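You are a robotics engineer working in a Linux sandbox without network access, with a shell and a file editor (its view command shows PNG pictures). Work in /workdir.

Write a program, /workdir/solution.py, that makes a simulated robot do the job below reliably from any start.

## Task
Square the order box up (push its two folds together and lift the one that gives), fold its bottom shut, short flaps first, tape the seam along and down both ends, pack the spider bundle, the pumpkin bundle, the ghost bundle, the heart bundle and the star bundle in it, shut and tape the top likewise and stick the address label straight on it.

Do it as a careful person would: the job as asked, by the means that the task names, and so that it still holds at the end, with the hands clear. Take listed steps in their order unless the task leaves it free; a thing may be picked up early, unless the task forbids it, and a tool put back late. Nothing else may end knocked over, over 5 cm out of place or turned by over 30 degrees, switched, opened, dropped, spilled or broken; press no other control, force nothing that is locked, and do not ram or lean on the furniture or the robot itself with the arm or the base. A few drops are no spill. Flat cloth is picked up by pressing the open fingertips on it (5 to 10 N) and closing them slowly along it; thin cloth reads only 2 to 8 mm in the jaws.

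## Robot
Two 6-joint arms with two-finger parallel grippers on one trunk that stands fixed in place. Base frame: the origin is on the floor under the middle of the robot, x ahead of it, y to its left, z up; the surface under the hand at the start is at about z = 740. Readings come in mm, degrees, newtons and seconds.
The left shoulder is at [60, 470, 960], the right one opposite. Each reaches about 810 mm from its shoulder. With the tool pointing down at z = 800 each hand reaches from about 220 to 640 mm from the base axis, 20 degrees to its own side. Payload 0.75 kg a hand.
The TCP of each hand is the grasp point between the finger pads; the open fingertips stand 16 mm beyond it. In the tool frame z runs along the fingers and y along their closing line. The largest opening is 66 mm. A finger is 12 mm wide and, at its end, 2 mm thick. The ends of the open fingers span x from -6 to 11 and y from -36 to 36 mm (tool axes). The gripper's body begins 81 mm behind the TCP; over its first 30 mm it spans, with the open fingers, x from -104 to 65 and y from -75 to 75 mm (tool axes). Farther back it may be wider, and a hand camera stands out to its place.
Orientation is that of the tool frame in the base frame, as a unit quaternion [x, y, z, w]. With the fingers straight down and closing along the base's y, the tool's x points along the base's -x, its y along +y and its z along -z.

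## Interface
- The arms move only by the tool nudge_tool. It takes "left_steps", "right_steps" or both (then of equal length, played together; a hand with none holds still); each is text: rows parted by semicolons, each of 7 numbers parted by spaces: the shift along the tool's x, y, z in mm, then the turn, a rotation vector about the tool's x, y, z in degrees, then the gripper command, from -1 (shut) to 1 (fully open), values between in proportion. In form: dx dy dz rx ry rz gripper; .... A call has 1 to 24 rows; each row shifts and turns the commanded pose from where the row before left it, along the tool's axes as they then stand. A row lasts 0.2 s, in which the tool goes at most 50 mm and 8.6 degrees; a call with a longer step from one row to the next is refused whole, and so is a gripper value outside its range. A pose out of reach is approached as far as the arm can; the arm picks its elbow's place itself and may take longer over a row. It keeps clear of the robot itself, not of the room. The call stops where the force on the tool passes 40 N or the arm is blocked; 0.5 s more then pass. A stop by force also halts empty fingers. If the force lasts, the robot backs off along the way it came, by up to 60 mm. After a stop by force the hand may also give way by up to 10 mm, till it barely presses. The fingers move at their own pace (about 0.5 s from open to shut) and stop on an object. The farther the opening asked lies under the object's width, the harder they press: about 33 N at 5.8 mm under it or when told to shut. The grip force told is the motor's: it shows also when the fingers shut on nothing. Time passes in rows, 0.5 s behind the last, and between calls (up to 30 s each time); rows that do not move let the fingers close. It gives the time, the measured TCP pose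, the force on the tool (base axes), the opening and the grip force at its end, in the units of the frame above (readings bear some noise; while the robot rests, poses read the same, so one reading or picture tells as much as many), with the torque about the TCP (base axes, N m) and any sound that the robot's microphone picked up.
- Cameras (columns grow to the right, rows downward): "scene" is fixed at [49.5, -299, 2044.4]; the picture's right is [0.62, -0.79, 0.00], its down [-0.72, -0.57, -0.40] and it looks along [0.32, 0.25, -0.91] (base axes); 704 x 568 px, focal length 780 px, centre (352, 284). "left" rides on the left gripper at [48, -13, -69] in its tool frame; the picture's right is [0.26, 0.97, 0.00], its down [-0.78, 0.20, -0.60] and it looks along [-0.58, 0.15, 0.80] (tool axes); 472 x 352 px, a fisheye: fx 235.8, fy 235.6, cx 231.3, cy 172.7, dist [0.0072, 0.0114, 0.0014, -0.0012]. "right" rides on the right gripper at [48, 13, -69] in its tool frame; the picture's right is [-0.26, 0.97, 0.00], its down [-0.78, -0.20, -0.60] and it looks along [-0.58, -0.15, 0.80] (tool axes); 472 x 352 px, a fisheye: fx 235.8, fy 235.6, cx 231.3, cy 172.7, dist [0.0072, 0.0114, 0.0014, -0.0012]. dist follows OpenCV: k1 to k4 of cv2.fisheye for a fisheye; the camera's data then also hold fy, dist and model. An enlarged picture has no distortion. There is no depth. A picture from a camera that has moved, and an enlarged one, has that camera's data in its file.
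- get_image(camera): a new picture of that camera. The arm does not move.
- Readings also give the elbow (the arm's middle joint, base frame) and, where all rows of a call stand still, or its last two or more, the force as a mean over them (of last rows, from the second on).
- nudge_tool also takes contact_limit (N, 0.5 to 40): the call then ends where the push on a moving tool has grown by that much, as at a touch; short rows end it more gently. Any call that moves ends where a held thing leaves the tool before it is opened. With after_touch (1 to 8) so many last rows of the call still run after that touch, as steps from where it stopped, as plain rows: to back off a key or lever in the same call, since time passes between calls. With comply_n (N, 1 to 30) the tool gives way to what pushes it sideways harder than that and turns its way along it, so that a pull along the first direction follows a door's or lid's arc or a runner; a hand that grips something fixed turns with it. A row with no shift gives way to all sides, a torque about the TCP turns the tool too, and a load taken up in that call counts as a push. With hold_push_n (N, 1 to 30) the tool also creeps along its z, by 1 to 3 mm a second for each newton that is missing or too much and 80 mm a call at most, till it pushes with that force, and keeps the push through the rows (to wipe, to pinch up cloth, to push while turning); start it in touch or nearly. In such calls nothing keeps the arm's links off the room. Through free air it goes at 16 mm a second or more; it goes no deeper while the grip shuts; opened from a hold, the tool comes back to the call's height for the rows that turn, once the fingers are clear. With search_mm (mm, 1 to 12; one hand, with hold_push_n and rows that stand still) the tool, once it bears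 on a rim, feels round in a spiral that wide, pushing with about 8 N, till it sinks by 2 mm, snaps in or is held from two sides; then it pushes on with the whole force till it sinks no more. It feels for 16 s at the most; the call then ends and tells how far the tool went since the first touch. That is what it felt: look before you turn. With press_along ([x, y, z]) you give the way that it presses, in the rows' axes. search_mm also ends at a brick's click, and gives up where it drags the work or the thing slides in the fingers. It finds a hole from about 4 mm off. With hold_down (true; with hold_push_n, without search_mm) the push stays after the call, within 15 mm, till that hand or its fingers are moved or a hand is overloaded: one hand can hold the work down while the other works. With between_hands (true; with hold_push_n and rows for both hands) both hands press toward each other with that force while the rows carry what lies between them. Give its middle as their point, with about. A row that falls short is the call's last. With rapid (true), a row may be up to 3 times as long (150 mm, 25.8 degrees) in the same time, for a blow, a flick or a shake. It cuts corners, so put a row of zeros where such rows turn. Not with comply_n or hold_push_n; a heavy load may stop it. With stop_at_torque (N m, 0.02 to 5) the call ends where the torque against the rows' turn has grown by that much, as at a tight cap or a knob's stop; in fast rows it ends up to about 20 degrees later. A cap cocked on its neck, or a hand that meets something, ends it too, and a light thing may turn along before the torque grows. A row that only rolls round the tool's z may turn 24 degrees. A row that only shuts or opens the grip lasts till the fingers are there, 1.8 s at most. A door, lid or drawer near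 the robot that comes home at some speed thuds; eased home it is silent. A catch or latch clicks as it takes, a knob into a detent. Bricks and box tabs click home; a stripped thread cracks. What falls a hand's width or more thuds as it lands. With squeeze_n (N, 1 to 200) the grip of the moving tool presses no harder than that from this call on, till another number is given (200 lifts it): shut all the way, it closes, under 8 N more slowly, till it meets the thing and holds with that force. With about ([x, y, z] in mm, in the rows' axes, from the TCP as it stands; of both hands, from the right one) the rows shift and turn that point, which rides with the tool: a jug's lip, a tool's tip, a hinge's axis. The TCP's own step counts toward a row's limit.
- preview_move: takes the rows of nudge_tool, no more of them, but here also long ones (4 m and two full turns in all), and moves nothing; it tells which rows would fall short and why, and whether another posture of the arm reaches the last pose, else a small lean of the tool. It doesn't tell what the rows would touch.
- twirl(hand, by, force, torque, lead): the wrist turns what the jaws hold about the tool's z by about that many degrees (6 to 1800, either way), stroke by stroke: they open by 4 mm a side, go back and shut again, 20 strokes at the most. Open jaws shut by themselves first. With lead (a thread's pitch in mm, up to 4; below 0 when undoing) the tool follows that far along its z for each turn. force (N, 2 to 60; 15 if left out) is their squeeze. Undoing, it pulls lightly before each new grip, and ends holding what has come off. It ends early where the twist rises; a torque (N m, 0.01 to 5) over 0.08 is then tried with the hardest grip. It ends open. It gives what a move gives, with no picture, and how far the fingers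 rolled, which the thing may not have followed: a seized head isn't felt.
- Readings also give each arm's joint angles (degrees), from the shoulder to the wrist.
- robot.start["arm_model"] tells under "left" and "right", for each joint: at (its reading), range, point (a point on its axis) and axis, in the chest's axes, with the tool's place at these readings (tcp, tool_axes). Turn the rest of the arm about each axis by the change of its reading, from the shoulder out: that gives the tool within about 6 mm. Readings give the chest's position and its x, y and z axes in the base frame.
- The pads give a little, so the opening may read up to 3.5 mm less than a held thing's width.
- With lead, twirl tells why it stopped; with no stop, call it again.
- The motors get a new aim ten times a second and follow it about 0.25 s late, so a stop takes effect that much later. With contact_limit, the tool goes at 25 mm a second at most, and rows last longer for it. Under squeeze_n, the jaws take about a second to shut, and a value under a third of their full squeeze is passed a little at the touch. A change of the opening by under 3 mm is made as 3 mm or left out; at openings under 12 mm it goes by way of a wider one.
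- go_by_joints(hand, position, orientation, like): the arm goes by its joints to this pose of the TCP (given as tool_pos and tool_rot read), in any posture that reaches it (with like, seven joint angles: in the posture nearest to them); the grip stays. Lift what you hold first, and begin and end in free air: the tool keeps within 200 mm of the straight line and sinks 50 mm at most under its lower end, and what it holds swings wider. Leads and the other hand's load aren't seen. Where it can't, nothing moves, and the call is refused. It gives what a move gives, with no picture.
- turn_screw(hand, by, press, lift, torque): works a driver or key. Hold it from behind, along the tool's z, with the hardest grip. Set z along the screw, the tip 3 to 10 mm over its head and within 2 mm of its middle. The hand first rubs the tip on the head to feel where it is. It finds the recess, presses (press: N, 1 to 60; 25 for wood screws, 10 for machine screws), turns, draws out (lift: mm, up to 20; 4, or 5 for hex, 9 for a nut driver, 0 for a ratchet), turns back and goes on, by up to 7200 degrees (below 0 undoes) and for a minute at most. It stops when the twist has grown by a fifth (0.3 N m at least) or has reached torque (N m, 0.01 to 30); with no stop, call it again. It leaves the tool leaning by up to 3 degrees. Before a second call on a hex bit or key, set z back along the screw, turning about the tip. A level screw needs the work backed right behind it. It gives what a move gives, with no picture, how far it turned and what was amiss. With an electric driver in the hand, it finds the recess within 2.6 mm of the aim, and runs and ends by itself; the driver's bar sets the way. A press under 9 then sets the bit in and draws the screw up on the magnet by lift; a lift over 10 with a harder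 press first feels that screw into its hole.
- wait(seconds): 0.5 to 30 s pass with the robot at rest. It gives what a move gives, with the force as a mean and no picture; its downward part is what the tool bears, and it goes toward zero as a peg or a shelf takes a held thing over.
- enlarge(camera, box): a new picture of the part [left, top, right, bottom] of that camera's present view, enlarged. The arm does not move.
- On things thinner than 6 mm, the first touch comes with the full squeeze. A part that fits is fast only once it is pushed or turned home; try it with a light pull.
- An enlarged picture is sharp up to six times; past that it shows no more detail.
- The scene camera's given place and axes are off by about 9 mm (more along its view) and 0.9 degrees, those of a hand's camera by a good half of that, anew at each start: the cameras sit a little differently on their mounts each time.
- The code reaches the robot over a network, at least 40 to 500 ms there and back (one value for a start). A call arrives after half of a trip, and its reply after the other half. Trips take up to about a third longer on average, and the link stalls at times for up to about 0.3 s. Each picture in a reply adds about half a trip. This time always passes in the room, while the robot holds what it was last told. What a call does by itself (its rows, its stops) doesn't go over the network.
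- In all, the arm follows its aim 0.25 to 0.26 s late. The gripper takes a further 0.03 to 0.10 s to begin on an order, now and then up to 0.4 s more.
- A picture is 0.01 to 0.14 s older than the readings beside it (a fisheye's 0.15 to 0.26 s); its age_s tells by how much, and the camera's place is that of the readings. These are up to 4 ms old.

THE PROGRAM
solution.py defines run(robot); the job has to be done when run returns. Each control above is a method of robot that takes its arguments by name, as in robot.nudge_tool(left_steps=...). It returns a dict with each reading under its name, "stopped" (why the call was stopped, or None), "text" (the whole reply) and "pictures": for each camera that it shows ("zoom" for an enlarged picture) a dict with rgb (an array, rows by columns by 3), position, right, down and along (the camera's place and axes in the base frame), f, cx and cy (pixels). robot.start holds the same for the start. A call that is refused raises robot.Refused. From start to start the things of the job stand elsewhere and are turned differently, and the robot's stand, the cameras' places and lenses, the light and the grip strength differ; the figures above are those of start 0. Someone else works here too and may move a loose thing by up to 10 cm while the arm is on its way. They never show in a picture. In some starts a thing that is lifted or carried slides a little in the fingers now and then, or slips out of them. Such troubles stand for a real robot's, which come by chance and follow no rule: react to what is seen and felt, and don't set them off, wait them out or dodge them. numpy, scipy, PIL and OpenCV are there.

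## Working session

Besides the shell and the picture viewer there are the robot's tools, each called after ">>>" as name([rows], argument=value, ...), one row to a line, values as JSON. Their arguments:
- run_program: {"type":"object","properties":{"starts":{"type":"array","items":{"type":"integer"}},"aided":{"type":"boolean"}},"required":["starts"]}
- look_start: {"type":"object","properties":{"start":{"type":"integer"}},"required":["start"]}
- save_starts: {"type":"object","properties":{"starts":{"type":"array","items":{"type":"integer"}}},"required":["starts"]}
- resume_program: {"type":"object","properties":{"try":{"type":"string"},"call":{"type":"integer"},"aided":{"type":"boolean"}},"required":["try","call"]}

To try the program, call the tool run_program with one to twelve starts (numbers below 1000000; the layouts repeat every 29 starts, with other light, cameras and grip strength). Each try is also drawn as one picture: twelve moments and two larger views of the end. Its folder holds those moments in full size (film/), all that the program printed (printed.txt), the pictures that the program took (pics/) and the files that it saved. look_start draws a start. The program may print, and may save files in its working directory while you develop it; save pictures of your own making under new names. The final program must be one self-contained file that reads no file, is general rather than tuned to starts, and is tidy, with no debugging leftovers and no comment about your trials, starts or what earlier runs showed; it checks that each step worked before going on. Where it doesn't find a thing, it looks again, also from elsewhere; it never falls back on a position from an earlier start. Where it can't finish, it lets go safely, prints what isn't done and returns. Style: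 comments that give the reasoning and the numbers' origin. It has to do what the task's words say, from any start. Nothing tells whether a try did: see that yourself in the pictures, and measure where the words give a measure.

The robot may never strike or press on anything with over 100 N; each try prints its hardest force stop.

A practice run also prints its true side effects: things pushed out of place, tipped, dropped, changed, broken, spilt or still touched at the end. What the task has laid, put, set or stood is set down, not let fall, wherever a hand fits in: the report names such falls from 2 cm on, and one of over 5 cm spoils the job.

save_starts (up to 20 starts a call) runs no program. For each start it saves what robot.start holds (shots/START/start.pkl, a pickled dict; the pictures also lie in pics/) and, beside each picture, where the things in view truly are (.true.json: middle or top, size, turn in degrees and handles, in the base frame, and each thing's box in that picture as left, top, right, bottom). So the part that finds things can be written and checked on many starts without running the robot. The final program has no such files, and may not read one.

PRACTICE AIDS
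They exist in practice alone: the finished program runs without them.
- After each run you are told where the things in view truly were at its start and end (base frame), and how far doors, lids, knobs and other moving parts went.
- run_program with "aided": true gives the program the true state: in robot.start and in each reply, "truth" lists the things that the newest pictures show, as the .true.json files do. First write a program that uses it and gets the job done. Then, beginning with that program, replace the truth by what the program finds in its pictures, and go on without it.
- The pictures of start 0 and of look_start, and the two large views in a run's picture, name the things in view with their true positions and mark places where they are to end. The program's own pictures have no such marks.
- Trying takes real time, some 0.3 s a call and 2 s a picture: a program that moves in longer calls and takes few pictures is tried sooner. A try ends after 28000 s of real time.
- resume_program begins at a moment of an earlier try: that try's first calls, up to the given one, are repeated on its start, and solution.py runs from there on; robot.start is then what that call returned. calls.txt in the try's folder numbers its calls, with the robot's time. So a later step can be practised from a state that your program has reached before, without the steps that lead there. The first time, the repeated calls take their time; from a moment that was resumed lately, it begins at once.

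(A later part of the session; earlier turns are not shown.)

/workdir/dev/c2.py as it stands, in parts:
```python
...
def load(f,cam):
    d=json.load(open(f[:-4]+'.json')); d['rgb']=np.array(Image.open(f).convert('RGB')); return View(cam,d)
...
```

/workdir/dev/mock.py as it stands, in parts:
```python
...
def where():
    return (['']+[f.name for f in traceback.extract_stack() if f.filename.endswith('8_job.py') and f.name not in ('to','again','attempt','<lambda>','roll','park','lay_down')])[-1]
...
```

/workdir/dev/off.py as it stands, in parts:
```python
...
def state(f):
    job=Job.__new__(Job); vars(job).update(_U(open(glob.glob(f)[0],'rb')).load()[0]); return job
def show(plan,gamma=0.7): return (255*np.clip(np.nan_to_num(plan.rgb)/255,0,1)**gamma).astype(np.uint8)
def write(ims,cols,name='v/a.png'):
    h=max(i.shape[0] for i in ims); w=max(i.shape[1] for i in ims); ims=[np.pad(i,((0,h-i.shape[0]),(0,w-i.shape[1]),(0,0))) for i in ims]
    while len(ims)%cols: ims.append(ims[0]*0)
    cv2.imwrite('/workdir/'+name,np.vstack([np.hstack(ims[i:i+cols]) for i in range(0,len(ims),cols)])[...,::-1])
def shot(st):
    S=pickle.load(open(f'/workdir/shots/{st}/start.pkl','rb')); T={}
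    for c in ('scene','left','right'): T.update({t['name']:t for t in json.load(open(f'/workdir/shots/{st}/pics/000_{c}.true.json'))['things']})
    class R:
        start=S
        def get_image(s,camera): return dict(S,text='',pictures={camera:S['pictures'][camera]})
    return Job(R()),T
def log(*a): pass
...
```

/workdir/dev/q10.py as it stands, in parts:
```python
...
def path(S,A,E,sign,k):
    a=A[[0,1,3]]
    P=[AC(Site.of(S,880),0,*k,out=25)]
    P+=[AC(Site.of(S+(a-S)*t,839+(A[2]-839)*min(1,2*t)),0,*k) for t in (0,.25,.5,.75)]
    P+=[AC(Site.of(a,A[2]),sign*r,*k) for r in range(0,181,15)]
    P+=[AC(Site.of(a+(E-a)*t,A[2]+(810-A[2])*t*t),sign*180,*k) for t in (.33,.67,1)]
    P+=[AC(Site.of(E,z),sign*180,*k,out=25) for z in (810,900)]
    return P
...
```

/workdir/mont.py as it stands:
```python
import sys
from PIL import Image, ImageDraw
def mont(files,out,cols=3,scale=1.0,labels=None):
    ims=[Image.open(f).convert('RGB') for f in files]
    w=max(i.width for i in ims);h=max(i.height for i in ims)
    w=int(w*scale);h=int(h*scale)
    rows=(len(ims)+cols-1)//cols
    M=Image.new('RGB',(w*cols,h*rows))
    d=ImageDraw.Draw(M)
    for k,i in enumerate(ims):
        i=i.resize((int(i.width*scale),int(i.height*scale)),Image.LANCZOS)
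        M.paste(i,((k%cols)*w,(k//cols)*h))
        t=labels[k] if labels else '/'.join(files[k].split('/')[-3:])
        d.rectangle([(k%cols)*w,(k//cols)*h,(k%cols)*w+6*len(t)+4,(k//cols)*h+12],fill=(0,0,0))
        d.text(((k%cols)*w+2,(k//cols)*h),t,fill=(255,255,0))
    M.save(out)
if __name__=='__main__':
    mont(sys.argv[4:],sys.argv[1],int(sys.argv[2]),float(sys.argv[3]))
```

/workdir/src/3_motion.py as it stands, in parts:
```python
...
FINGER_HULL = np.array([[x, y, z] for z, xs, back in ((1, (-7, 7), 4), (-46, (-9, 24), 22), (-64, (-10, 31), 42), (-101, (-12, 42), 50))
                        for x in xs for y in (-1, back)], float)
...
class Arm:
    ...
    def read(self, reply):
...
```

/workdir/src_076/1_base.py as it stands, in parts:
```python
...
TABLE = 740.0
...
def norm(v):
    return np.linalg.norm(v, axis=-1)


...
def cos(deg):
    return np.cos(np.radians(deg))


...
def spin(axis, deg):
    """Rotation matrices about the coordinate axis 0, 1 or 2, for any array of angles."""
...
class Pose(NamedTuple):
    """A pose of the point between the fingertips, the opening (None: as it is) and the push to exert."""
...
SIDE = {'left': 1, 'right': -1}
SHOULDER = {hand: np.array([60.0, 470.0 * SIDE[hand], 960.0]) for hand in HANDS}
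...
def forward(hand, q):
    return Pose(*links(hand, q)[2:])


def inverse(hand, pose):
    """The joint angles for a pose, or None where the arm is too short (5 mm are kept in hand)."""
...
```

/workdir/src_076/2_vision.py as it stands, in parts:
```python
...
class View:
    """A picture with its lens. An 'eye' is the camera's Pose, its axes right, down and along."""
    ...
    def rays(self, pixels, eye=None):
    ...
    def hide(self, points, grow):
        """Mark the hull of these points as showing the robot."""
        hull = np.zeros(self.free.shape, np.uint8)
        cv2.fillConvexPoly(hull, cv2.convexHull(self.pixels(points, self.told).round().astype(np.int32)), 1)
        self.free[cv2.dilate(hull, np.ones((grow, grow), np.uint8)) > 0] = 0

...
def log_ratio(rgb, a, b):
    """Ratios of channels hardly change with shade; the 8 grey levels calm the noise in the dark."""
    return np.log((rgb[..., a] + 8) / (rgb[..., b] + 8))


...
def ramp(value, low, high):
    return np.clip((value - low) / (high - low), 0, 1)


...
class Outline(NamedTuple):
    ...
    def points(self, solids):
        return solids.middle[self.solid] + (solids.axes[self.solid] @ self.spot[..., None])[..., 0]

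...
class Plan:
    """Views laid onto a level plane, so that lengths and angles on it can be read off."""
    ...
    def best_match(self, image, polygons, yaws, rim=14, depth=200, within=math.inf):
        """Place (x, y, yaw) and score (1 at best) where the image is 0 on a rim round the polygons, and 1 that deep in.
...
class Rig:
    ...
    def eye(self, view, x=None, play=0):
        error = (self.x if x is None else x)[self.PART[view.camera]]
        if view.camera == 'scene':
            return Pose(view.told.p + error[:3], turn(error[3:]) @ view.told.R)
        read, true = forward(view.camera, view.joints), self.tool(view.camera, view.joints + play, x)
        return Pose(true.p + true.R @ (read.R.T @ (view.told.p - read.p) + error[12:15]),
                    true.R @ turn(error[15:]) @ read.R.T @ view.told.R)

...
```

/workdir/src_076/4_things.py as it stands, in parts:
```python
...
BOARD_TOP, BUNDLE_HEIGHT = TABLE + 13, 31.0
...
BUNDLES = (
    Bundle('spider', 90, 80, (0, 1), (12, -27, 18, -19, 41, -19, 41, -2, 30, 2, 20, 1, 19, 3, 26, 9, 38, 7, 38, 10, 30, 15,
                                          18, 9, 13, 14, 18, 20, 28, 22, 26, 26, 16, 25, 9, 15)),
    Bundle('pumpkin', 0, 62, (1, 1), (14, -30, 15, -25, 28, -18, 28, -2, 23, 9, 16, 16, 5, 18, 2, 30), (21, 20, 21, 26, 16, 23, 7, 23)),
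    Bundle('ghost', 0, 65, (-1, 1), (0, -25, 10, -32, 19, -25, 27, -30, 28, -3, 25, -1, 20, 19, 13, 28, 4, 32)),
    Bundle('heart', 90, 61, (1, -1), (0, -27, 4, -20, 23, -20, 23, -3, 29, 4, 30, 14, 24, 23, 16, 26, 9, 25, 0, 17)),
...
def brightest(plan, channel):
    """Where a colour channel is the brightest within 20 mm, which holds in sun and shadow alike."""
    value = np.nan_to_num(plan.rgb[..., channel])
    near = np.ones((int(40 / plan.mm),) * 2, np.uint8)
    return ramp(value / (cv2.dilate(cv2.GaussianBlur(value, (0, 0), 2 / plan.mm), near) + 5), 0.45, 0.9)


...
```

```bash
cd /workdir && for s in 29 31 36 48 53; do grep -E "^[0-9]+ (refine|seen) " runs/076_start$s/log.txt | sed -e 's/\[ */[/g; s/  */ /g' | grep -B1 seen | grep -v '^--' | paste - - | cut -c1-190 | sed "s/^/$s: /"; done | head -70
```

```text
29: 431 refine spider [548. 243.7 261. ] 0.69	431 seen spider None ([548.0, 242.0, 769.0], None, -99.0, 0)
29: 452 refine spider [548.4 243.8 260. ] 0.70	452 seen spider [548.4 243.8 260. ] ([548.0, 242.0, 769.0], None, -99.0, 0)
29: 468 refine spider [354.4 63.5 42. ] 0.20	468 seen spider None ([353.0, 65.0, 755.0], None, 42.0, 0)
29: 489 refine spider [355. 63.7 42. ] 0.35	489 seen spider [355. 63.7 42. ] ([353.0, 65.0, 755.0], None, 42.0, 0)
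29: 510 refine pumpkin [476.3 274.3 263. ] 0.64	510 seen pumpkin [476.3 274.3 263. ] ([476.0, 272.0, 769.0], None, -96.0, 0)
29: 524 refine pumpkin [361.4 57.9 120. ] 0.33	524 seen pumpkin [361.4 57.9 120. ] ([358.0, 58.0, 755.0], None, 121.0, 0)
29: 543 refine ghost [467.9 180.7 263. ] 0.63	543 seen ghost [467.9 180.7 263. ] ([466.0, 179.0, 769.0], None, -96.0, 0)
29: 561 refine ghost [362.8 57.2 120. ] 0.21	561 seen ghost None ([359.0, 58.0, 755.0], None, 120.0, 0)
29: 583 refine ghost [362.1 57.2 120. ] 0.32	583 seen ghost [362.1 57.2 120. ] ([359.0, 58.0, 755.0], None, 120.0, 0)
29: 604 refine heart [382.6 284. 265. ] 0.75	604 seen heart [382.6 284. 265. ] ([382.0, 283.0, 769.0], None, -96.0, 0)
29: 616 refine heart [404.1 34.8 14. ] 0.23	616 seen heart None ([359.0, 59.0, 755.0], None, 29.0, 0)
29: 637 refine heart [360.8 58.5 28. ] 0.34	637 seen heart [360.8 58.5 28. ] ([359.0, 59.0, 755.0], None, 29.0, 0)
29: 657 refine star [370.8 191.8 265. ] 0.60	657 seen star [370.8 191.8 265. ] ([372.0, 189.0, 769.0], None, -96.0, 0)
29: 672 refine star [362.1 56.5 28. ] 0.27	672 seen star [362.1 56.5 28. ] ([359.0, 57.0, 755.0], None, 27.0, 0)
31: 335 refine spider [344.9 329. 7. ] 0.59	335 seen spider [344.9 329. 7. ] ([346.0, 327.0, 769.0], None, 8.0, 0)
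31: 353 refine spider [372.5 48.7 -12. ] 0.19	353 seen spider None ([317.0, 25.0, 755.0], None, 12.0, 0)
31: 376 refine spider [313.7 27.2 12. ] 0.21	376 seen spider None ([317.0, 25.0, 755.0], None, 12.0, 0)
31: 399 refine spider [313.7 27.2 12. ] 0.21	399 seen spider None ([317.0, 25.0, 755.0], None, 12.0, 0)
36: 466 refine spider [601.2 55.9 262. ] 0.45	466 seen spider [601.2 55.9 262. ] ([604.0, 50.0, 769.0], None, -98.0, 0)
48: 367 refine spider [539.4 226.1 263. ] 0.56	367 seen spider [539.4 226.1 263. ] ([544.0, 229.0, 769.0], None, -97.0, 0)
48: 385 refine spider [346.9 72.2 12. ] 0.19	385 seen spider None ([306.0, 49.0, 755.0], None, 7.0, 0)
48: 408 refine spider [298. 43.9 9. ] 0.27	408 seen spider [298. 43.9 9. ] ([306.0, 49.0, 755.0], None, 7.0, 0)
48: 452 refine pumpkin [455.7 281.9 262. ] 0.73	452 seen pumpkin [455.7 281.9 262. ] ([459.0, 287.0, 769.0], None, -97.0, 0)
48: 481 refine pumpkin [438.2 287.7 273. ] 0.74	481 seen pumpkin [438.2 287.7 273. ] ([441.0, 293.0, 769.0], None, -85.0, 0)
48: 500 refine pumpkin [307.7 39.3 90. ] 0.33	500 seen pumpkin [307.7 39.3 90. ] ([314.0, 44.0, 755.0], None, 89.0, 0)
48: 522 refine ghost [443.3 188.9 263. ] 0.73	522 seen ghost [443.3 188.9 263. ] ([446.0, 194.0, 769.0], None, -97.0, 0)
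48: 537 refine ghost [341.3 60.3 84. ] 0.26	537 seen ghost None ([311.0, 44.0, 755.0], None, 89.0, 0)
48: 560 refine ghost [305.4 39.4 90. ] 0.32	560 seen ghost [305.4 39.4 90. ] ([311.0, 44.0, 755.0], None, 89.0, 0)
48: 580 refine heart [361.3 297. 263. ] 0.74	580 seen heart [361.3 297. 263. ] ([364.0, 299.0, 769.0], None, -97.0, 0)
48: 596 refine heart [345.5 61. 4. ] 0.25	596 seen heart None ([314.0, 43.0, 755.0], None, 9.0, 0)
48: 619 refine heart [307.3 38.7 8. ] 0.42	619 seen heart [307.3 38.7 8. ] ([314.0, 43.0, 755.0], None, 9.0, 0)
53: 364 refine spider [514.5 164.7 273. ] 0.62	364 seen spider [514.5 164.7 273. ] ([513.0, 160.0, 769.0], None, -87.0, 0)
53: 381 refine spider [288.8 -11.6 8. ] 0.35	381 seen spider [288.8 -11.6 8. ] ([289.0, -13.0, 755.0], None, 7.0, 0)
53: 419 refine pumpkin [419.6 203.5 272. ] 0.73	419 seen pumpkin [419.6 203.5 272. ] ([419.0, 202.0, 769.0], None, -87.0, 0)
53: 434 refine pumpkin [303.5 -20.7 86. ] 0.44	434 seen pumpkin [303.5 -20.7 86. ] ([302.0, -21.0, 755.0], None, 87.0, 0)
```

```bash
cd /workdir && cat > dev/bdata.py <<'EOF'
exec(open('/workdir/dev/off.py').read())
import re, os
from PIL import Image
def dataset(runs):
    out=[]
    for d in runs:
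        calls=[l.split() for l in open(d+'/calls.txt')]
        pc=[int(c[0]) for c in calls if c[3] in ('get_image','enlarge')]
        pngs=sorted(f for f in glob.glob(d+'/pics/*.png') if not os.path.basename(f).startswith('000_'))
        pngs=sorted(pngs,key=lambda f:int(os.path.basename(f).split('_')[0]))
        pic=dict(zip(pc,pngs))
        states={int(os.path.basename(f).split('_')[1]):f for f in glob.glob(d+'/state_*.pkl')}
        for l in open(d+'/log.txt'):
            m=re.match(r'(\d+) seen (\w+) .*\(\[([^\]]*)\], None, (\S+), \d+\)',l)
            if not m: continue
            n=int(m[1]); f=pic[n]; cam=os.path.basename(f)[:-4].split('_')[1]
            P=json.load(open(f[:-4]+'.json')); P['rgb']=np.array(Image.open(f).convert('RGB'))
            job=state(states[max(k for k in states if k<=n)])
            v=View(cam,P); side=SIDE[cam]
            # tool pose from the told camera pose
            Rc=np.column_stack([[0.26*side,0.97,0],[-0.78,0.20*side,-0.60],[-0.58,0.15*side,0.80]]); u,_,w=np.linalg.svd(Rc); Rc=u@w
            R=v.told.R@Rc.T; p=v.told.p-R@np.array([48,-13*side,-85.])
            v.joints=inverse(cam,Pose(p,R)); read=forward(cam,v.joints)
            for s in (-1,1):
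                corners=(FINGER_HULL+[0,33,0])*[1,s,1]
                edges=corners[:,None,None]+(corners[None,:,None]-corners[:,None,None])*np.linspace(0,1,6)[:,None]
                v.hide(read.p+edges.reshape(-1,3)@read.R.T,13)
            v.free[v.rays(np.stack(np.indices(v.free.shape)[::-1],axis=-1))@v.told.R[:,2]<cos(58)]=0
            v.eye=job.rig.eye(v)
            t=np.array([float(x) for x in m[3].split(',')])
            out.append(dict(tag=d[-2:]+'@%d'%n,view=v,bundle=[b for b in BUNDLES if b.name==m[2]][0],true=np.array([t[0],t[1],float(m[4])]),z=(BOARD_TOP if t[2]>762 else TABLE)+BUNDLE_HEIGHT,cam=cam))
    return out
EOF
cat > /tmp/b1.py <<'EOF'
exec(open('/workdir/dev/bdata.py').read())
D=dataset(['/workdir/runs/076_start%d'%s for s in (29,31,48,53,36)])
ims=[]
for d in D:
    if d['cam']!='right': continue
    plan=Plan([d['view']],[*d['true'][:2],d['z']],(140,140),0.7); im=show(plan,0.6).copy()
    P=np.c_[d['bundle'].outline,np.zeros(len(d['bundle'].outline))]@spin(2,d['true'][2]).T
    cv2.polylines(im,[((P[:,:2]+70)/0.7).round().astype(np.int32)],True,(0,255,0),1); cv2.putText(im,d['tag'],(2,12),0,0.4,(255,255,0)); ims.append(im)
write(ims,7)
print(len(ims))
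EOF
python3 /tmp/b1.py
```

```text
20
```

View /workdir/v/a.png

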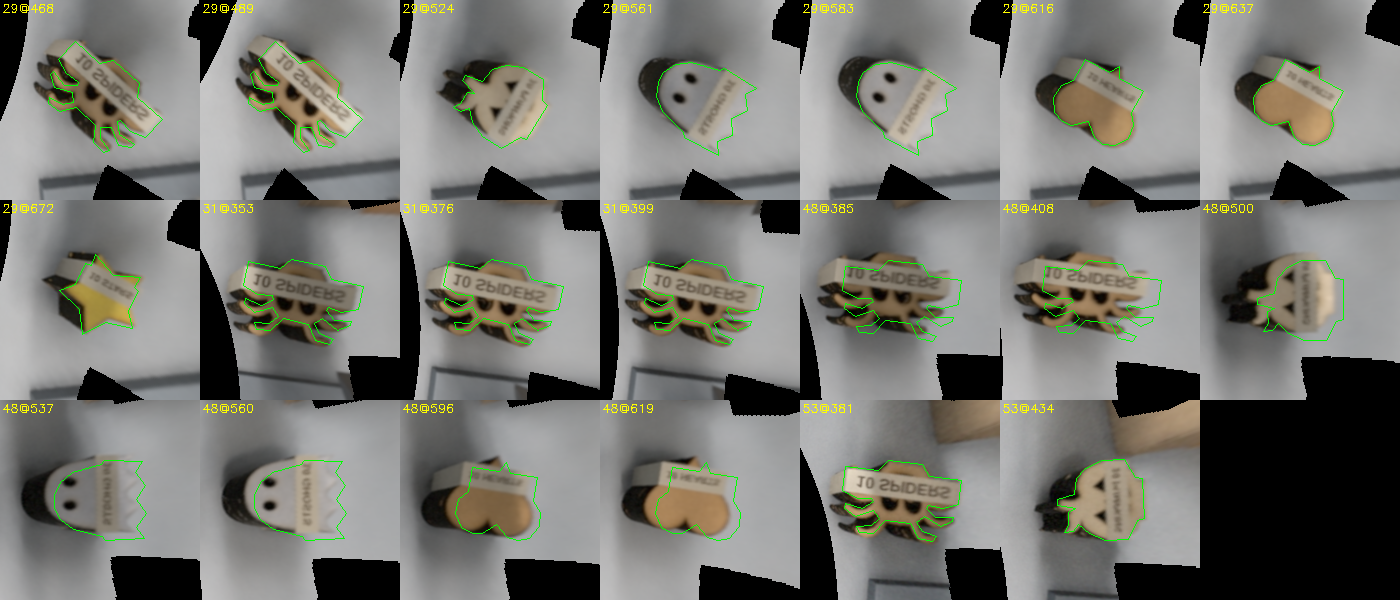

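```bash
cd /workdir && cat > /tmp/b2.py <<'EOF'
exec(open('/workdir/dev/bdata.py').read())
D=dataset(['/workdir/runs/076_start%d'%s for s in (29,31,48,53,36)])
def rel(plan):
    value=np.nan_to_num(plan.rgb[...,0]); near=np.ones((int(40/plan.mm),)*2,np.uint8)
    return value/(cv2.dilate(cv2.GaussianBlur(value,(0,0),2/plan.mm),near)+5)
def warm(plan,a=0.04,b=0.16): return ramp(log_ratio(plan.rgb,0,2),a,b)
L={'old':lambda p:brightest(p,0),
   'A':lambda p:ramp(rel(p),0.3,0.7)*(0.5+0.5*warm(p)),
   'B':lambda p:ramp(rel(p),0.35,0.8)*(0.4+0.6*warm(p)),
   'C':lambda p:ramp(rel(p),0.3,0.7)*(0.3+0.7*warm(p,0.02,0.14)),
   'D':lambda p:ramp(rel(p),0.45,0.9)*(0.4+0.6*warm(p)),
}
ims=[]
for d in D:
    plan=Plan([d['view']],[*d['true'][:2],d['z']],(180,180),0.7); s='%s %s %-7s'%(d['tag'],d['cam'][0],d['bundle'].name)
    for k,f in L.items():
        im=f(plan); yaws=d['true'][2]+np.arange(-20,21,4)
        pl,sc=plan.best_match(im,[d['bundle'].outline],yaws,rim=4,depth=4,within=15)
        im2=im.copy(); 
        # best false: more than 18 mm off
        import types
        old=plan.points.copy(); 
        r=norm(plan.points[...,:2]-pl[:2]); pts=plan.points.copy()
        image=np.nan_to_num(2*im-1).astype(np.float32)
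        plan.points=np.where(((r>14)&(r<50))[...,None],old.mean((0,1)),old.mean((0,1))+[0,0,0])
        mask=((r>14)&(r<50))
        class PP(Plan):
            pass
        # emulate a mask through 'within'
        plan.points=np.zeros_like(old); plan.points[~mask]=1e3*np.where(np.random.rand((~mask).sum(),1)<0.5,1,-1); plan.points[~mask]-=plan.points[~mask].mean(0)
        _,fs=plan.best_match(im,[d['bundle'].outline],yaws,rim=4,depth=4,within=15); plan.points=old
        e=pl-d['true']; s+=' | %s %3.0f %3.0f %3.0f %.2f/%.2f'%(k,*e,sc,fs)
        if k=='B' and d['cam']=='right': ims.append(cv2.resize(np.repeat((255*np.nan_to_num(im,nan=0.5))[...,None],3,-1).astype(np.uint8),(200,200)))
    print(s)
write(ims,7)
EOF
python3 /tmp/b2.py
```

```text
29@431 l spider  | old  -0   2   0 0.71/0.18 | A  -0   2   0 0.57/0.17 | B  -0   2   0 0.59/0.18 | C  -0   2   0 0.57/0.20 | D  -0   2   0 0.61/0.16
29@452 l spider  | old   0   2   0 0.71/0.17 | A   0   2   0 0.55/0.18 | B   0   2   0 0.59/0.19 | C   0   2   0 0.54/0.21 | D   0   2   0 0.62/0.19
29@468 r spider  | old   1  -2   0 0.20/0.22 | A   1  -2   0 0.42/0.17 | B   1  -2   0 0.40/0.15 | C   1  -1   0 0.48/0.17 | D   1  -2   0 0.31/0.12
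29@489 r spider  | old   2  -1   0 0.35/0.18 | A   2  -1   0 0.51/0.17 | B   2  -1   0 0.52/0.17 | C   2  -1   0 0.57/0.18 | D   2  -1   0 0.45/0.16
29@510 l pumpkin | old   0   2   0 0.63/0.18 | A   0   3  -4 0.36/0.13 | B   0   3   0 0.38/0.13 | C  -0   3  -4 0.36/0.15 | D   0   3   0 0.42/0.13
29@524 r pumpkin | old   4  -0   0 0.33/0.18 | A   4  -0   0 0.53/0.14 | B   4  -0   0 0.53/0.15 | C   4  -0   0 0.60/0.15 | D   4  -0   0 0.45/0.15
29@543 l ghost   | old   2   2   0 0.63/0.23 | A   2   2   0 0.23/0.09 | B   2   2   0 0.25/0.08 | C   3   2   0 0.20/0.11 | D   2   2   0 0.29/0.08
29@561 r ghost   | old   4  -1   0 0.21/0.18 | A   2  -1   0 0.26/0.10 | B   2  -1   0 0.23/0.09 | C   2  -1   0 0.32/0.12 | D   3  -1   0 0.19/0.09
29@583 r ghost   | old   3  -1   0 0.32/0.16 | A   2  -1   0 0.36/0.12 | B   2  -1   0 0.35/0.13 | C   2  -1   0 0.45/0.16 | D   2  -1   0 0.31/0.11
29@604 l heart   | old   0   1   0 0.76/0.23 | A   0   1   0 0.50/0.18 | B   0   2   0 0.55/0.19 | C   0   2   0 0.49/0.19 | D   0   2   0 0.61/0.19
29@616 r heart   | old   2  -0   0 0.21/0.17 | A   2   1   0 0.48/0.16 | B   2   1   0 0.47/0.15 | C   3   1   0 0.55/0.19 | D   2   1   0 0.39/0.15
29@637 r heart   | old   2  -1   0 0.33/0.18 | A   2  -0   0 0.54/0.16 | B   2   0   0 0.56/0.17 | C   2   0   0 0.62/0.19 | D   2  -0   0 0.49/0.15
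29@657 l star    | old  -2   2   0 0.60/0.18 | A  -2   3   0 0.53/0.16 | B  -2   2   0 0.58/0.17 | C  -2   3   0 0.57/0.18 | D  -2   2   0 0.60/0.17
29@672 r star    | old   3  -1   0 0.26/0.17 | A   3  -1   0 0.51/0.12 | B   3  -1   0 0.51/0.13 | C   3  -1   0 0.59/0.15 | D   3  -1   0 0.42/0.12
31@335 l spider  | old  -1   2   0 0.58/0.17 | A  -2   2   0 0.58/0.14 | B  -2   2   0 0.60/0.14 | C  -2   2   0 0.60/0.17 | D  -2   2   0 0.56/0.16
31@353 r spider  | old  -3   4   4 0.09/0.18 | A  -3   2   0 0.28/0.12 | B  -3   2   0 0.23/0.10 | C  -3   2   0 0.33/0.12 | D  -3   2   0 0.14/0.08
31@376 r spider  | old  -3   2   0 0.21/0.16 | A  -3   2   0 0.48/0.14 | B  -3   2   0 0.45/0.15 | C  -2   2   0 0.53/0.16 | D  -3   2   0 0.34/0.14
31@399 r spider  | old  -3   2   0 0.22/0.16 | A  -2   2   0 0.49/0.13 | B  -2   2   0 0.45/0.14 | C  -2   2   0 0.54/0.15 | D  -2   2   0 0.35/0.13
48@367 l spider  | old  -5  -2   0 0.56/0.15 | A  -5  -2   0 0.69/0.16 | B  -5  -2   0 0.66/0.16 | C  -5  -2   0 0.71/0.17 | D  -5  -2   0 0.56/0.16
48@385 r spider  | old  -7  -8  -4 0.13/0.16 | A  -7  -5   0 0.34/0.15 | B  -7  -5   0 0.29/0.14 | C  -7  -5   0 0.40/0.17 | D  -7  -6   0 0.18/0.13
48@408 r spider  | old  -9  -5   0 0.26/0.15 | A  -8  -5   0 0.52/0.13 | B  -8  -5   0 0.50/0.14 | C  -8  -5   0 0.58/0.15 | D  -8  -5   0 0.41/0.14
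48@452 l pumpkin | old  -3  -5   0 0.73/0.19 | A  -3  -5   0 0.70/0.17 | B  -3  -5   0 0.73/0.18 | C  -3  -5   0 0.72/0.18 | D  -3  -5   0 0.73/0.18
48@481 l pumpkin | old  -3  -5   0 0.74/0.18 | A  -3  -5   0 0.69/0.16 | B  -3  -5   0 0.72/0.17 | C  -3  -5   0 0.72/0.17 | D  -3  -5   0 0.72/0.17
48@500 r pumpkin | old  -6  -5   0 0.33/0.20 | A  -5  -5   0 0.48/0.14 | B  -5  -5   0 0.49/0.14 | C  -5  -5   0 0.55/0.15 | D  -6  -5   0 0.42/0.14
48@522 l ghost   | old  -2  -5   0 0.73/0.21 | A  -2  -5   0 0.60/0.18 | B  -2  -5   0 0.60/0.20 | C  -2  -5   0 0.65/0.20 | D  -2  -5   0 0.57/0.19
48@537 r ghost   | old  -6  -7  -8 0.19/0.21 | A  -7  -5   0 0.29/0.10 | B  -7  -5   0 0.24/0.08 | C  -7  -5   0 0.36/0.13 | D  -6  -5   0 0.16/0.05
48@560 r ghost   | old  -6  -5   0 0.32/0.20 | A  -7  -5   0 0.46/0.14 | B  -7  -5   0 0.46/0.15 | C  -7  -5   0 0.56/0.18 | D  -6  -5   0 0.41/0.14
48@580 l heart   | old  -2  -2   0 0.74/0.21 | A  -2  -2   0 0.76/0.24 | B  -2  -2   0 0.78/0.23 | C  -2  -2   0 0.77/0.24 | D  -2  -2   0 0.74/0.21
48@596 r heart   | old  -6  -5  -4 0.23/0.20 | A  -5  -4   0 0.50/0.20 | B  -5  -4   0 0.48/0.20 | C  -5  -4   0 0.56/0.22 | D  -5  -4   0 0.38/0.16
48@619 r heart   | old  -7  -4   0 0.41/0.18 | A  -7  -4   0 0.59/0.18 | B  -7  -4   0 0.65/0.20 | C  -7  -4   0 0.65/0.19 | D  -7  -4   0 0.61/0.19
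53@364 l spider  | old   2   4   0 0.62/0.16 | A   2   4   0 0.69/0.16 | B   2   4   0 0.69/0.16 | C   2   4   0 0.71/0.17 | D   2   4   0 0.62/0.15
53@381 r spider  | old   0   2   0 0.35/0.22 | A   0   2   0 0.54/0.15 | B   0   2   0 0.52/0.15 | C   0   2   0 0.58/0.15 | D   0   2   0 0.42/0.14
53@419 l pumpkin | old   1   2   0 0.74/0.19 | A   0   2   0 0.67/0.15 | B   0   2   0 0.70/0.16 | C   0   2   0 0.70/0.16 | D   1   2   0 0.73/0.17
53@434 r pumpkin | old   2   0   0 0.44/0.27 | A   2   0   0 0.60/0.15 | B   2   0   0 0.63/0.16 | C   2   0   0 0.65/0.15 | D   2   0   0 0.59/0.16
36@466 l spider  | old  -2   6   0 0.45/0.17 | A  -2   6   0 0.61/0.15 | B  -2   6   0 0.62/0.16 | C  -2   6   0 0.66/0.17 | D  -2   6   0 0.53/0.16
```

View /workdir/v/a.png

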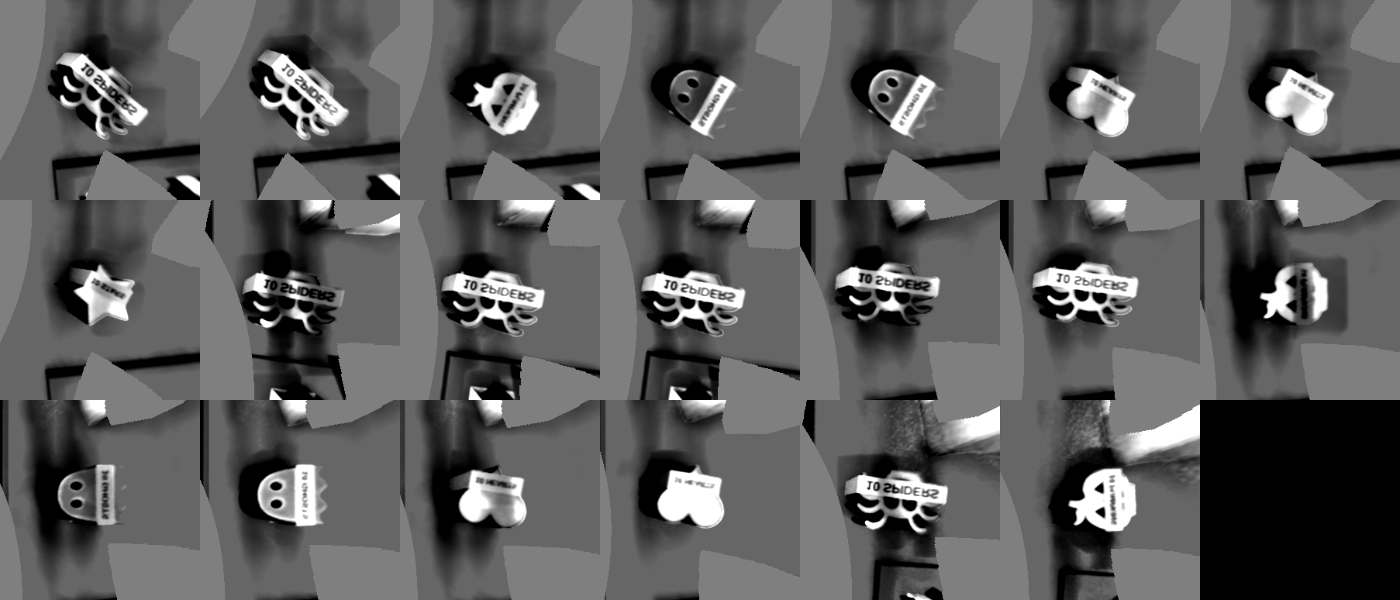

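```bash
cd /workdir && awk '$1>=447 && $1<=459' runs/076_start48/log.txt | sed -e 's/\[ */[/g; s/  */ /g' | cut -c1-200; echo; grep packing runs/076_start31/log.txt | cut -c1-200; awk '$1>=333 && $1<=353' runs/076_start31/log.txt | sed -e 's/\[ */[/g; s/  */ /g' | cut -c1-170; echo; ./ls1 076_36 6 . 200 170 | tail -42 | head -34
```

```text
447 fit l+r+s ok 191 0.74 s1 [359.3 -172.2 -111.6] shear 91 [0. 1. 1. 4.] | wall [287.5 -145.1 788.2] | true front [440. -194. 787.] yaw -112.0 tilt 90 bt=0 b=92 ft=1 lb=90 lt=-10 l=88 rt=1 r=88
448 -- saved carry_open_box
448 how 0 23 0 0 8.95
450 hand_over/take_bundle l [484 280 838] err [5.5 1.5 -1.7] F [8 -3 -2] w 66 q [22 46 60 4 95 -164]
451 take_bundle/settle l [479 279 839] err [0.6 0.8 -1.1] F [5 -3 -2] w 66 q [22 45 62 4 94 -165]
452 refine pumpkin [455.7 281.9 262. ] 0.73
452 seen pumpkin [455.7 281.9 262. ] ([459.0, 287.0, 769.0], None, -97.0, 0)
453 hand_over/take_bundle l [472 279 805] err [5. -1.3 6.5] F [1 -1 2] w 66 q [22 46 67 4 87 -165]
454 take_bundle/settle l [467 280 797] err [-0.1 -0.6 -1.9] F [1 0 2] w 66 q [22 46 69 4 87 -165]
455 take_bundle/settle l [464 280 796] err [-2.9 0. -2.6] F [3 -1 2] w 66 q [22 46 69 4 87 -165]
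456 take_bundle/settle l [467 280 798] err [0.1 0.1 -1.1] F [3 -2 2] w 66 q [22 46 69 5 87 -165]
457 hand_over/take_bundle l [459 281 776] err [3.4 -1.2 5.2] F [2 0 1] w 66 q [22 46 73 4 82 -165]
458 take_bundle/grip l [457 281 773] err [1.6 -0.5 2.1] F [4 0 7] w 23 q [22 47 73 4 82 -165]
458 the fingers have missed the pumpkin bundle; trying again ['attempt', 'hand_over', 'take_bundle']
459 again/back_off r [325 -272 963] err [1.4 0.5 2.9] F [1 1 -2] w 66 q [36 -5 111 3 70 55]

302 packing (9.922906251909517, array([ 420., -170., -100.]), array([340.,  20.,  90.]))
327 packing (6.498983705658924, array([ 419.6, -167.3,  -89.3]), array([320.,  20.,  90.]))
333 find heart (array([322.2, 137.8, 10. ]), 0.7519924640655518)
333 find ghost (array([402.8, 243.1, 10. ]), 0.7461097836494446)
333 find star (array([415.8, 148.2, 5. ]), 0.7151276469230652)
333 find pumpkin (array([310.5, 230.1, 5. ]), 0.6897693276405334)
333 find spider (array([345.6, 327.6, 5. ]), 0.6222414374351501)
333 refine heart [322.2 137.8 8. ] 0.82
333 locate heart (array([322.2, 137.8, 8. ]), 784.0) ([323.0, 136.0, 769.0], None, 8.0, 0)
333 refine ghost [403.5 243.1 8. ] 0.82
333 locate ghost (array([403.5, 243.1, 8. ]), 784.0) ([404.0, 242.0, 769.0], None, 8.0, 0)
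333 refine star [415.8 148.2 7. ] 0.80
333 locate star (array([415.8, 148.2, 7. ]), 784.0) ([417.0, 148.0, 769.0], None, 8.0, 0)
333 refine pumpkin [310.5 230.1 7. ] 0.71
333 locate pumpkin (array([310.5, 230.1, 7. ]), 784.0) ([311.0, 230.0, 769.0], None, 8.0, 0)
333 refine spider [344.9 328.3 7. ] 0.74
333 locate spider (array([344.9, 328.3, 7. ]), 784.0) ([346.0, 327.0, 769.0], None, 8.0, 0)
333 seek next bundle {Bundle(name='heart', closing=90, length=61, slot=(1, -1), half=(0, -27, 4, -20, 23, -20, 23, -3, 29, 4, 30, 14, 24, 23, 16, 26, 9, 25, 0, 17), only_
333 how 0 23 0 0 8.95
334 hand_over/take_bundle l [315 323 841] err [-0.4 -2.2 0.9] F [0 0 3] w 66 q [42 -5 143 -33 32 77]
335 refine spider [344.9 329. 7. ] 0.59
335 seen spider [344.9 329. 7. ] ([346.0, 327.0, 769.0], None, 8.0, 0)
336 hand_over/take_bundle l [333 327 800] err [0.1 -0.4 1.6] F [-2 1 2] w 66 q [38 5 143 -45 23 86]
337 take_bundle/settle l [334 327 798] err [1.1 -0.3 -0.6] F [-2 1 3] w 66 q [39 5 143 -47 23 88]
338 hand_over/take_bundle l [343 328 771] err [-1.7 -1. 0. ] F [-3 2 2] w 66 q [37 12 142 -59 18 99]
339 take_bundle/grip l [344 328 771] err [-1.3 -1.5 -0.4] F [-3 2 1] w 44 q [37 12 142 -59 18 99]
340 hand_over/take_bundle l [345 330 840] err [0. 1.5 -0.9] F [0 1 -5] w 44 q [37 -2 139 -33 30 70]
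340 held 43.7 ([341.0, 334.0, 838.0], None, 18.0, 1)
341 hand_over/lay_down l [323 20 830] err [3. 0.5 -2. ] F [-2 6 0] w 44 q [68 35 83 -25 57 81]
342 lay_down/settle l [319 21 828] err [-1.2 0.7 -4.1] F [-1 6 0] w 44 q [68 35 83 -24 57 80]
343 lay_down/settle l [322 21 830] err [1.7 1.4 -2.1] F [0 1 0] w 44 q [68 35 83 -25 57 81]
344 lay_down/settle l [319 19 832] err [-1.1 -0.7 -0.2] F [0 5 -1] w 44 q [68 35 83 -24 57 80]
345 hand_over/lay_down l [320 20 776] err [0.2 -0.4 4.2] F [1 -2 1] w 44 q [68 40 85 -28 50 85]
346 hand_over/lay_down l [320 20 760] err [-0.1 -0.1 3.3] F [0 0 1] w 44 q [68 42 85 -28 48 86]
347 lay_down/grip l [321 19 759] err [0.5 -0.6 2.2] F [0 0 1] w 66 q [68 42 85 -28 48 86]
348 hand_over/lay_down l [322 20 846] err [1.6 0. -0.7] F [0 1 -2] w 66 q [68 34 82 -24 59 79]
349 attempt/hand_over l [339 281 952] err [-1.4 0.9 2.4] F [5 -3 0] w 66 q [34 -2 110 2 72 -58]
351 stow/take_bundle r [290 23 828] err [-6.8 2.8 1.4] F [1 1 2] w 66 q [75 40 74 -29 60 89]
352 take_bundle/settle r [296 21 827] err [-0.7 1.2 0.9] F [1 1 2] w 66 q [74 41 74 -28 60 87]
353 refine spider [372.5 48.7 -12. ] 0.19
353 seen spider None ([317.0, 25.0, 755.0], None, 12.0, 0)
353 the spider bundle is not where it was; trying again ['attempt', 'stow', 'take_bundle']

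489 refine star [408. 29.6 262. ] 0.78
489 locate star (([408. , 29.6, 262. ]), 784.0) ([412.0, 29.0, 769.0], None, -98.0, 0)
489 refine ghost [503. 17.2 263. ] 0.76
489 locate ghost (([503. , 17.2, 263. ]), 784.0) ([506.0, 16.0, 769.0], None, -98.0, 0)
489 refine spider [631. 38. 253.] 0.63
489 locate spider (([631., 38., 253.]), 784.0) ([635.0, 37.0, 769.0], None, -107.0, 0)
489 seek next bundle {Bundle(name='heart', closing=90, length=61, slot=(1, -1), half=(0, -27, 4, -20, 23, -20, 23, -3, 29, 4, 30, 14, 24, 23, 16, 26, 9, 25, 0, 17), only_
489 how 0 23 0 0 -50.05
489 the left hand cannot get to [640. 66. 840.]; trying again ['attempt', 'hand_over', 'take_bundle']
490 again/back_off r [268 -661 1004] err [0.1 -1.4 2.9] F [2 -1 -1] w 66
491 again/back_off r [266 -660 1026] err [-2. -0.1 -0.1] F [0 0 -3] w 66
492 again/back_off r [266 -660 1027] err [-2. -0.2 0.4] F [1 0 -2] w 66
493 again/back_off l [271 658 1009] err [-0. -0.9 0.7] F [0 1 -2] w 66
494 again/back_off l [271 658 1034] err [0.3 -1. 0.3] F [0 1 -2] w 66
495 again/back_off l [271 658 1034] err [0.4 -1. 0.8] F [0 0 -3] w 66
496 find_box/park l [270 659 997] err [-0.3 -0.8 -3.1] F [0 0 2] w 66
497 find_box/park r [268 -660 998] err [-1.8 0.4 -1.6] F [0 0 2] w 66
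499 find_box/look_from l [322 46 959] err [3.9 2.1 -6.1] F [0 0 2] w 66
501 find_box/look_from r [343 -375 974] err [2.1 0.2 -2.5] F [1 0 1] w 66
502 fit s+l+r ok 321 0.91 s1 [377.3 -167.8 -100.9] shear 92 [0. 0. 0. 1.] | true front [456. -182. 787.] yaw -101.0 tilt 90 lb=90 l=87 rb=90 r=87
502 found [377.3 -167.8 -100.9] {'lying': False, 'shear': (92.4), 'flaps': ([0.2, 0. , 0.2, 1. ]), 'far_flaps': 90}
503 locate_bundles/park l [272 656 1007] err [1.9 -4.5 6.5] F [1 0 -1] w 66
504 locate_bundles/park r [269 -659 1002] err [-0.8 0.7 2.2] F [0 0 -1] w 66
506 find heart (([421.7, 122.5, 265. ]), 0.7)
506 find pumpkin (([514. , 109.5, 260. ]), 0.7)
506 find star (([408.7, 28.9, 260. ]), 0.6)
506 find ghost (([502.3, 17.2, 265. ]), 0.6)
506 find spider (([631., 38., 255.]), 0.5)
506 refine heart [422.4 122.5 263. ] 0.79
506 locate heart (([422.4, 122.5, 263. ]), 784.0) ([425.0, 122.0, 769.0], None, -98.0, 0)
506 refine pumpkin [514.7 109.5 260. ] 0.74
506 locate pumpkin (([514.7, 109.5, 260. ]), 784.0) ([519.0, 109.0, 769.0], None, -98.0, 0)
506 refine star [408. 29.6 262. ] 0.78
506 locate star (([408. , 29.6, 262. ]), 784.0) ([412.0, 29.0, 769.0], None, -98.0, 0)
```

```bash
cd /workdir && awk '$1>=462 && $1<=474' runs/076_start36/log.txt | sed -e 's/\[ */[/g; s/  */ /g' | grep -v "locate\|find \|seek" | cut -c1-170; python3 - <<'EOF'
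exec(open('/workdir/dev/off.py').read())
for st in range(29):
    job,T=shot(st)
    b={n.split()[0]:t['centre'] for n,t in T.items() if n.endswith('bundle')}
    d={k:norm(np.array(v[:2])-SHOULDER['left'][:2]) for k,v in b.items() if k in [x.name for x in BUNDLES]}
    print(st,' '.join('%s %.0f'%(k[:2],v) for k,v in d.items()), [ (n,t['centre'][:2],t['yaw']) for n,t in T.items() if 'picking' in n])
EOF
python3 mont.py v/a.png 2 1 runs/076_start48/fit_452_l.jpg runs/076_start48/fit_481_l.jpg runs/076_start36/fit_466_l.jpg runs/076_start31/fit_335_l.jpg
```

```text
462 hand_over/take_bundle l [590 104 821] err [4.8 7.4 -7.9] F [0 0 2] w 66 q [26 50 63 40 46 -98]
463 take_bundle/settle l [585 99 819] err [-0.3 2.3 -9.4] F [3 -1 1] w 66 q [26 49 65 41 44 -99]
464 take_bundle/settle l [585 98 825] err [0.5 1.5 -4.2] F [-3 1 1] w 66 q [26 49 65 42 44 -99]
465 take_bundle/settle l [584 97 828] err [-1.1 0.1 -0.7] F [4 -2 0] w 66 q [27 48 65 41 44 -98]
466 refine spider [601.2 55.9 262. ] 0.45
466 seen spider [601.2 55.9 262. ] ([604.0, 50.0, 769.0], None, -98.0, 0)
467 hand_over/take_bundle l [597 72 804] err [2.1 -1.9 9.6] F [-6 4 2] w 66 q [28 55 56 40 44 -95]
468 take_bundle/settle l [597 75 794] err [1.8 0.5 -0.5] F [-6 3 1] w 66 q [28 57 55 40 44 -97]
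469 take_bundle/settle l [594 74 790] err [-1.1 -0.4 -3.6] F [-3 2 1] w 66 q [28 57 56 40 44 -96]
470 take_bundle/settle l [595 73 793] err [-0.2 -1. -1.4] F [-5 3 1] w 66 q [28 56 56 40 43 -96]
471 hand_over/take_bundle l [602 56 777] err [0.9 -0.1 6.1] F [-8 4 1] w 66 q [29 62 48 39 45 -94]
472 take_bundle/grip l [604 53 781] err [2.9 -2.7 10.2] F [-2 0 2] w 0 q [29 62 47 38 45 -94]
472 the fingers have missed the spider bundle; trying again ['attempt', 'hand_over', 'take_bundle']
473 again/back_off r [264 -655 1003] err [-1. 1.1 0.7] F [3 -3 1] w 66 q [-44 -16 115 3 79 -45]
474 again/back_off r [264 -655 1028] err [-1. 1.1 1. ] F [0 0 -2] w 66 q [-44 -17 111 3 84 -45]
0 sp 563 pu 460 gh 500 he 372 st 419 [('order picking board', [468.0, 226.0], -96.0)]
1 sp 484 pu 587 gh 541 he 669 st 628 [('order picking board', [562.0, 211.0], 92.0)]
2 sp 320 pu 347 gh 413 he 425 st 481 [('order picking board', [358.0, 233.0], 8.0)]
3 sp 569 pu 466 gh 514 he 383 st 439 [('order picking board', [455.0, 187.0], -95.0)]
4 sp 553 pu 450 gh 504 he 371 st 435 [('order picking board', [445.0, 195.0], -90.0)]
5 sp 506 pu 404 gh 459 he 326 st 393 [('order picking board', [394.0, 204.0], -92.0)]
6 sp 563 pu 460 gh 515 he 382 st 447 [('order picking board', [455.0, 190.0], -89.0)]
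7 sp 687 pu 584 gh 636 he 504 st 564 [('order picking board', [510.0, 63.0], -98.0)]
8 sp 606 pu 505 gh 570 he 437 st 511 [('order picking board', [439.0, 93.0], -91.0)]
9 sp 504 pu 463 gh 402 he 402 st 330 [('order picking board', [347.0, 152.0], -179.0)]
10 sp 400 pu 497 gh 435 he 568 st 515 [('order picking board', [412.0, 163.0], 90.0)]
11 sp 464 pu 361 gh 404 he 275 st 329 [('order picking board', [395.0, 295.0], -90.0)]
12 sp 427 pu 515 gh 443 he 577 st 512 [('order picking board', [442.0, 179.0], 104.0)]
13 sp 595 pu 492 gh 533 he 405 st 453 [('order picking board', [512.0, 238.0], -91.0)]
14 sp 601 pu 498 gh 550 he 418 st 479 [('order picking board', [497.0, 188.0], -89.0)]
15 sp 534 pu 431 gh 471 he 343 st 391 [('order picking board', [451.0, 254.0], -94.0)]
16 sp 495 pu 589 gh 523 he 656 st 597 []
17 sp 462 pu 449 gh 368 he 413 st 323 [('order picking board', [372.0, 209.0], 171.0)]
18 sp 513 pu 410 gh 465 he 332 st 398 [('order picking board', [408.0, 211.0], -90.0)]
19 sp 541 pu 439 gh 475 he 349 st 394 [('order picking board', [450.0, 241.0], -97.0)]
20 sp 601 pu 499 gh 564 he 431 st 505 [('order picking board', [436.0, 98.0], -91.0)]
21 sp 539 pu 436 gh 492 he 359 st 425 [('order picking board', [437.0, 207.0], -88.0)]
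22 sp 336 pu 435 gh 381 he 511 st 465 [('order picking board', [413.0, 264.0], 95.0)]
23 sp 310 pu 328 gh 399 he 402 st 461 [('order picking board', [357.0, 259.0], 6.0)]
24 sp 549 pu 448 gh 513 he 380 st 455 [('order picking board', [418.0, 155.0], -87.0)]
25 sp 456 pu 353 gh 396 he 267 st 323 [('order picking board', [386.0, 296.0], -90.0)]
26 sp 488 pu 575 gh 499 he 632 st 564 [('order picking board', [478.0, 131.0], 105.0)]
27 sp 545 pu 443 gh 491 he 360 st 419 [('order picking board', [464.0, 244.0], -88.0)]
28 sp 535 pu 432 gh 475 he 345 st 399 [('order picking board', [456.0, 258.0], -90.0)]
```

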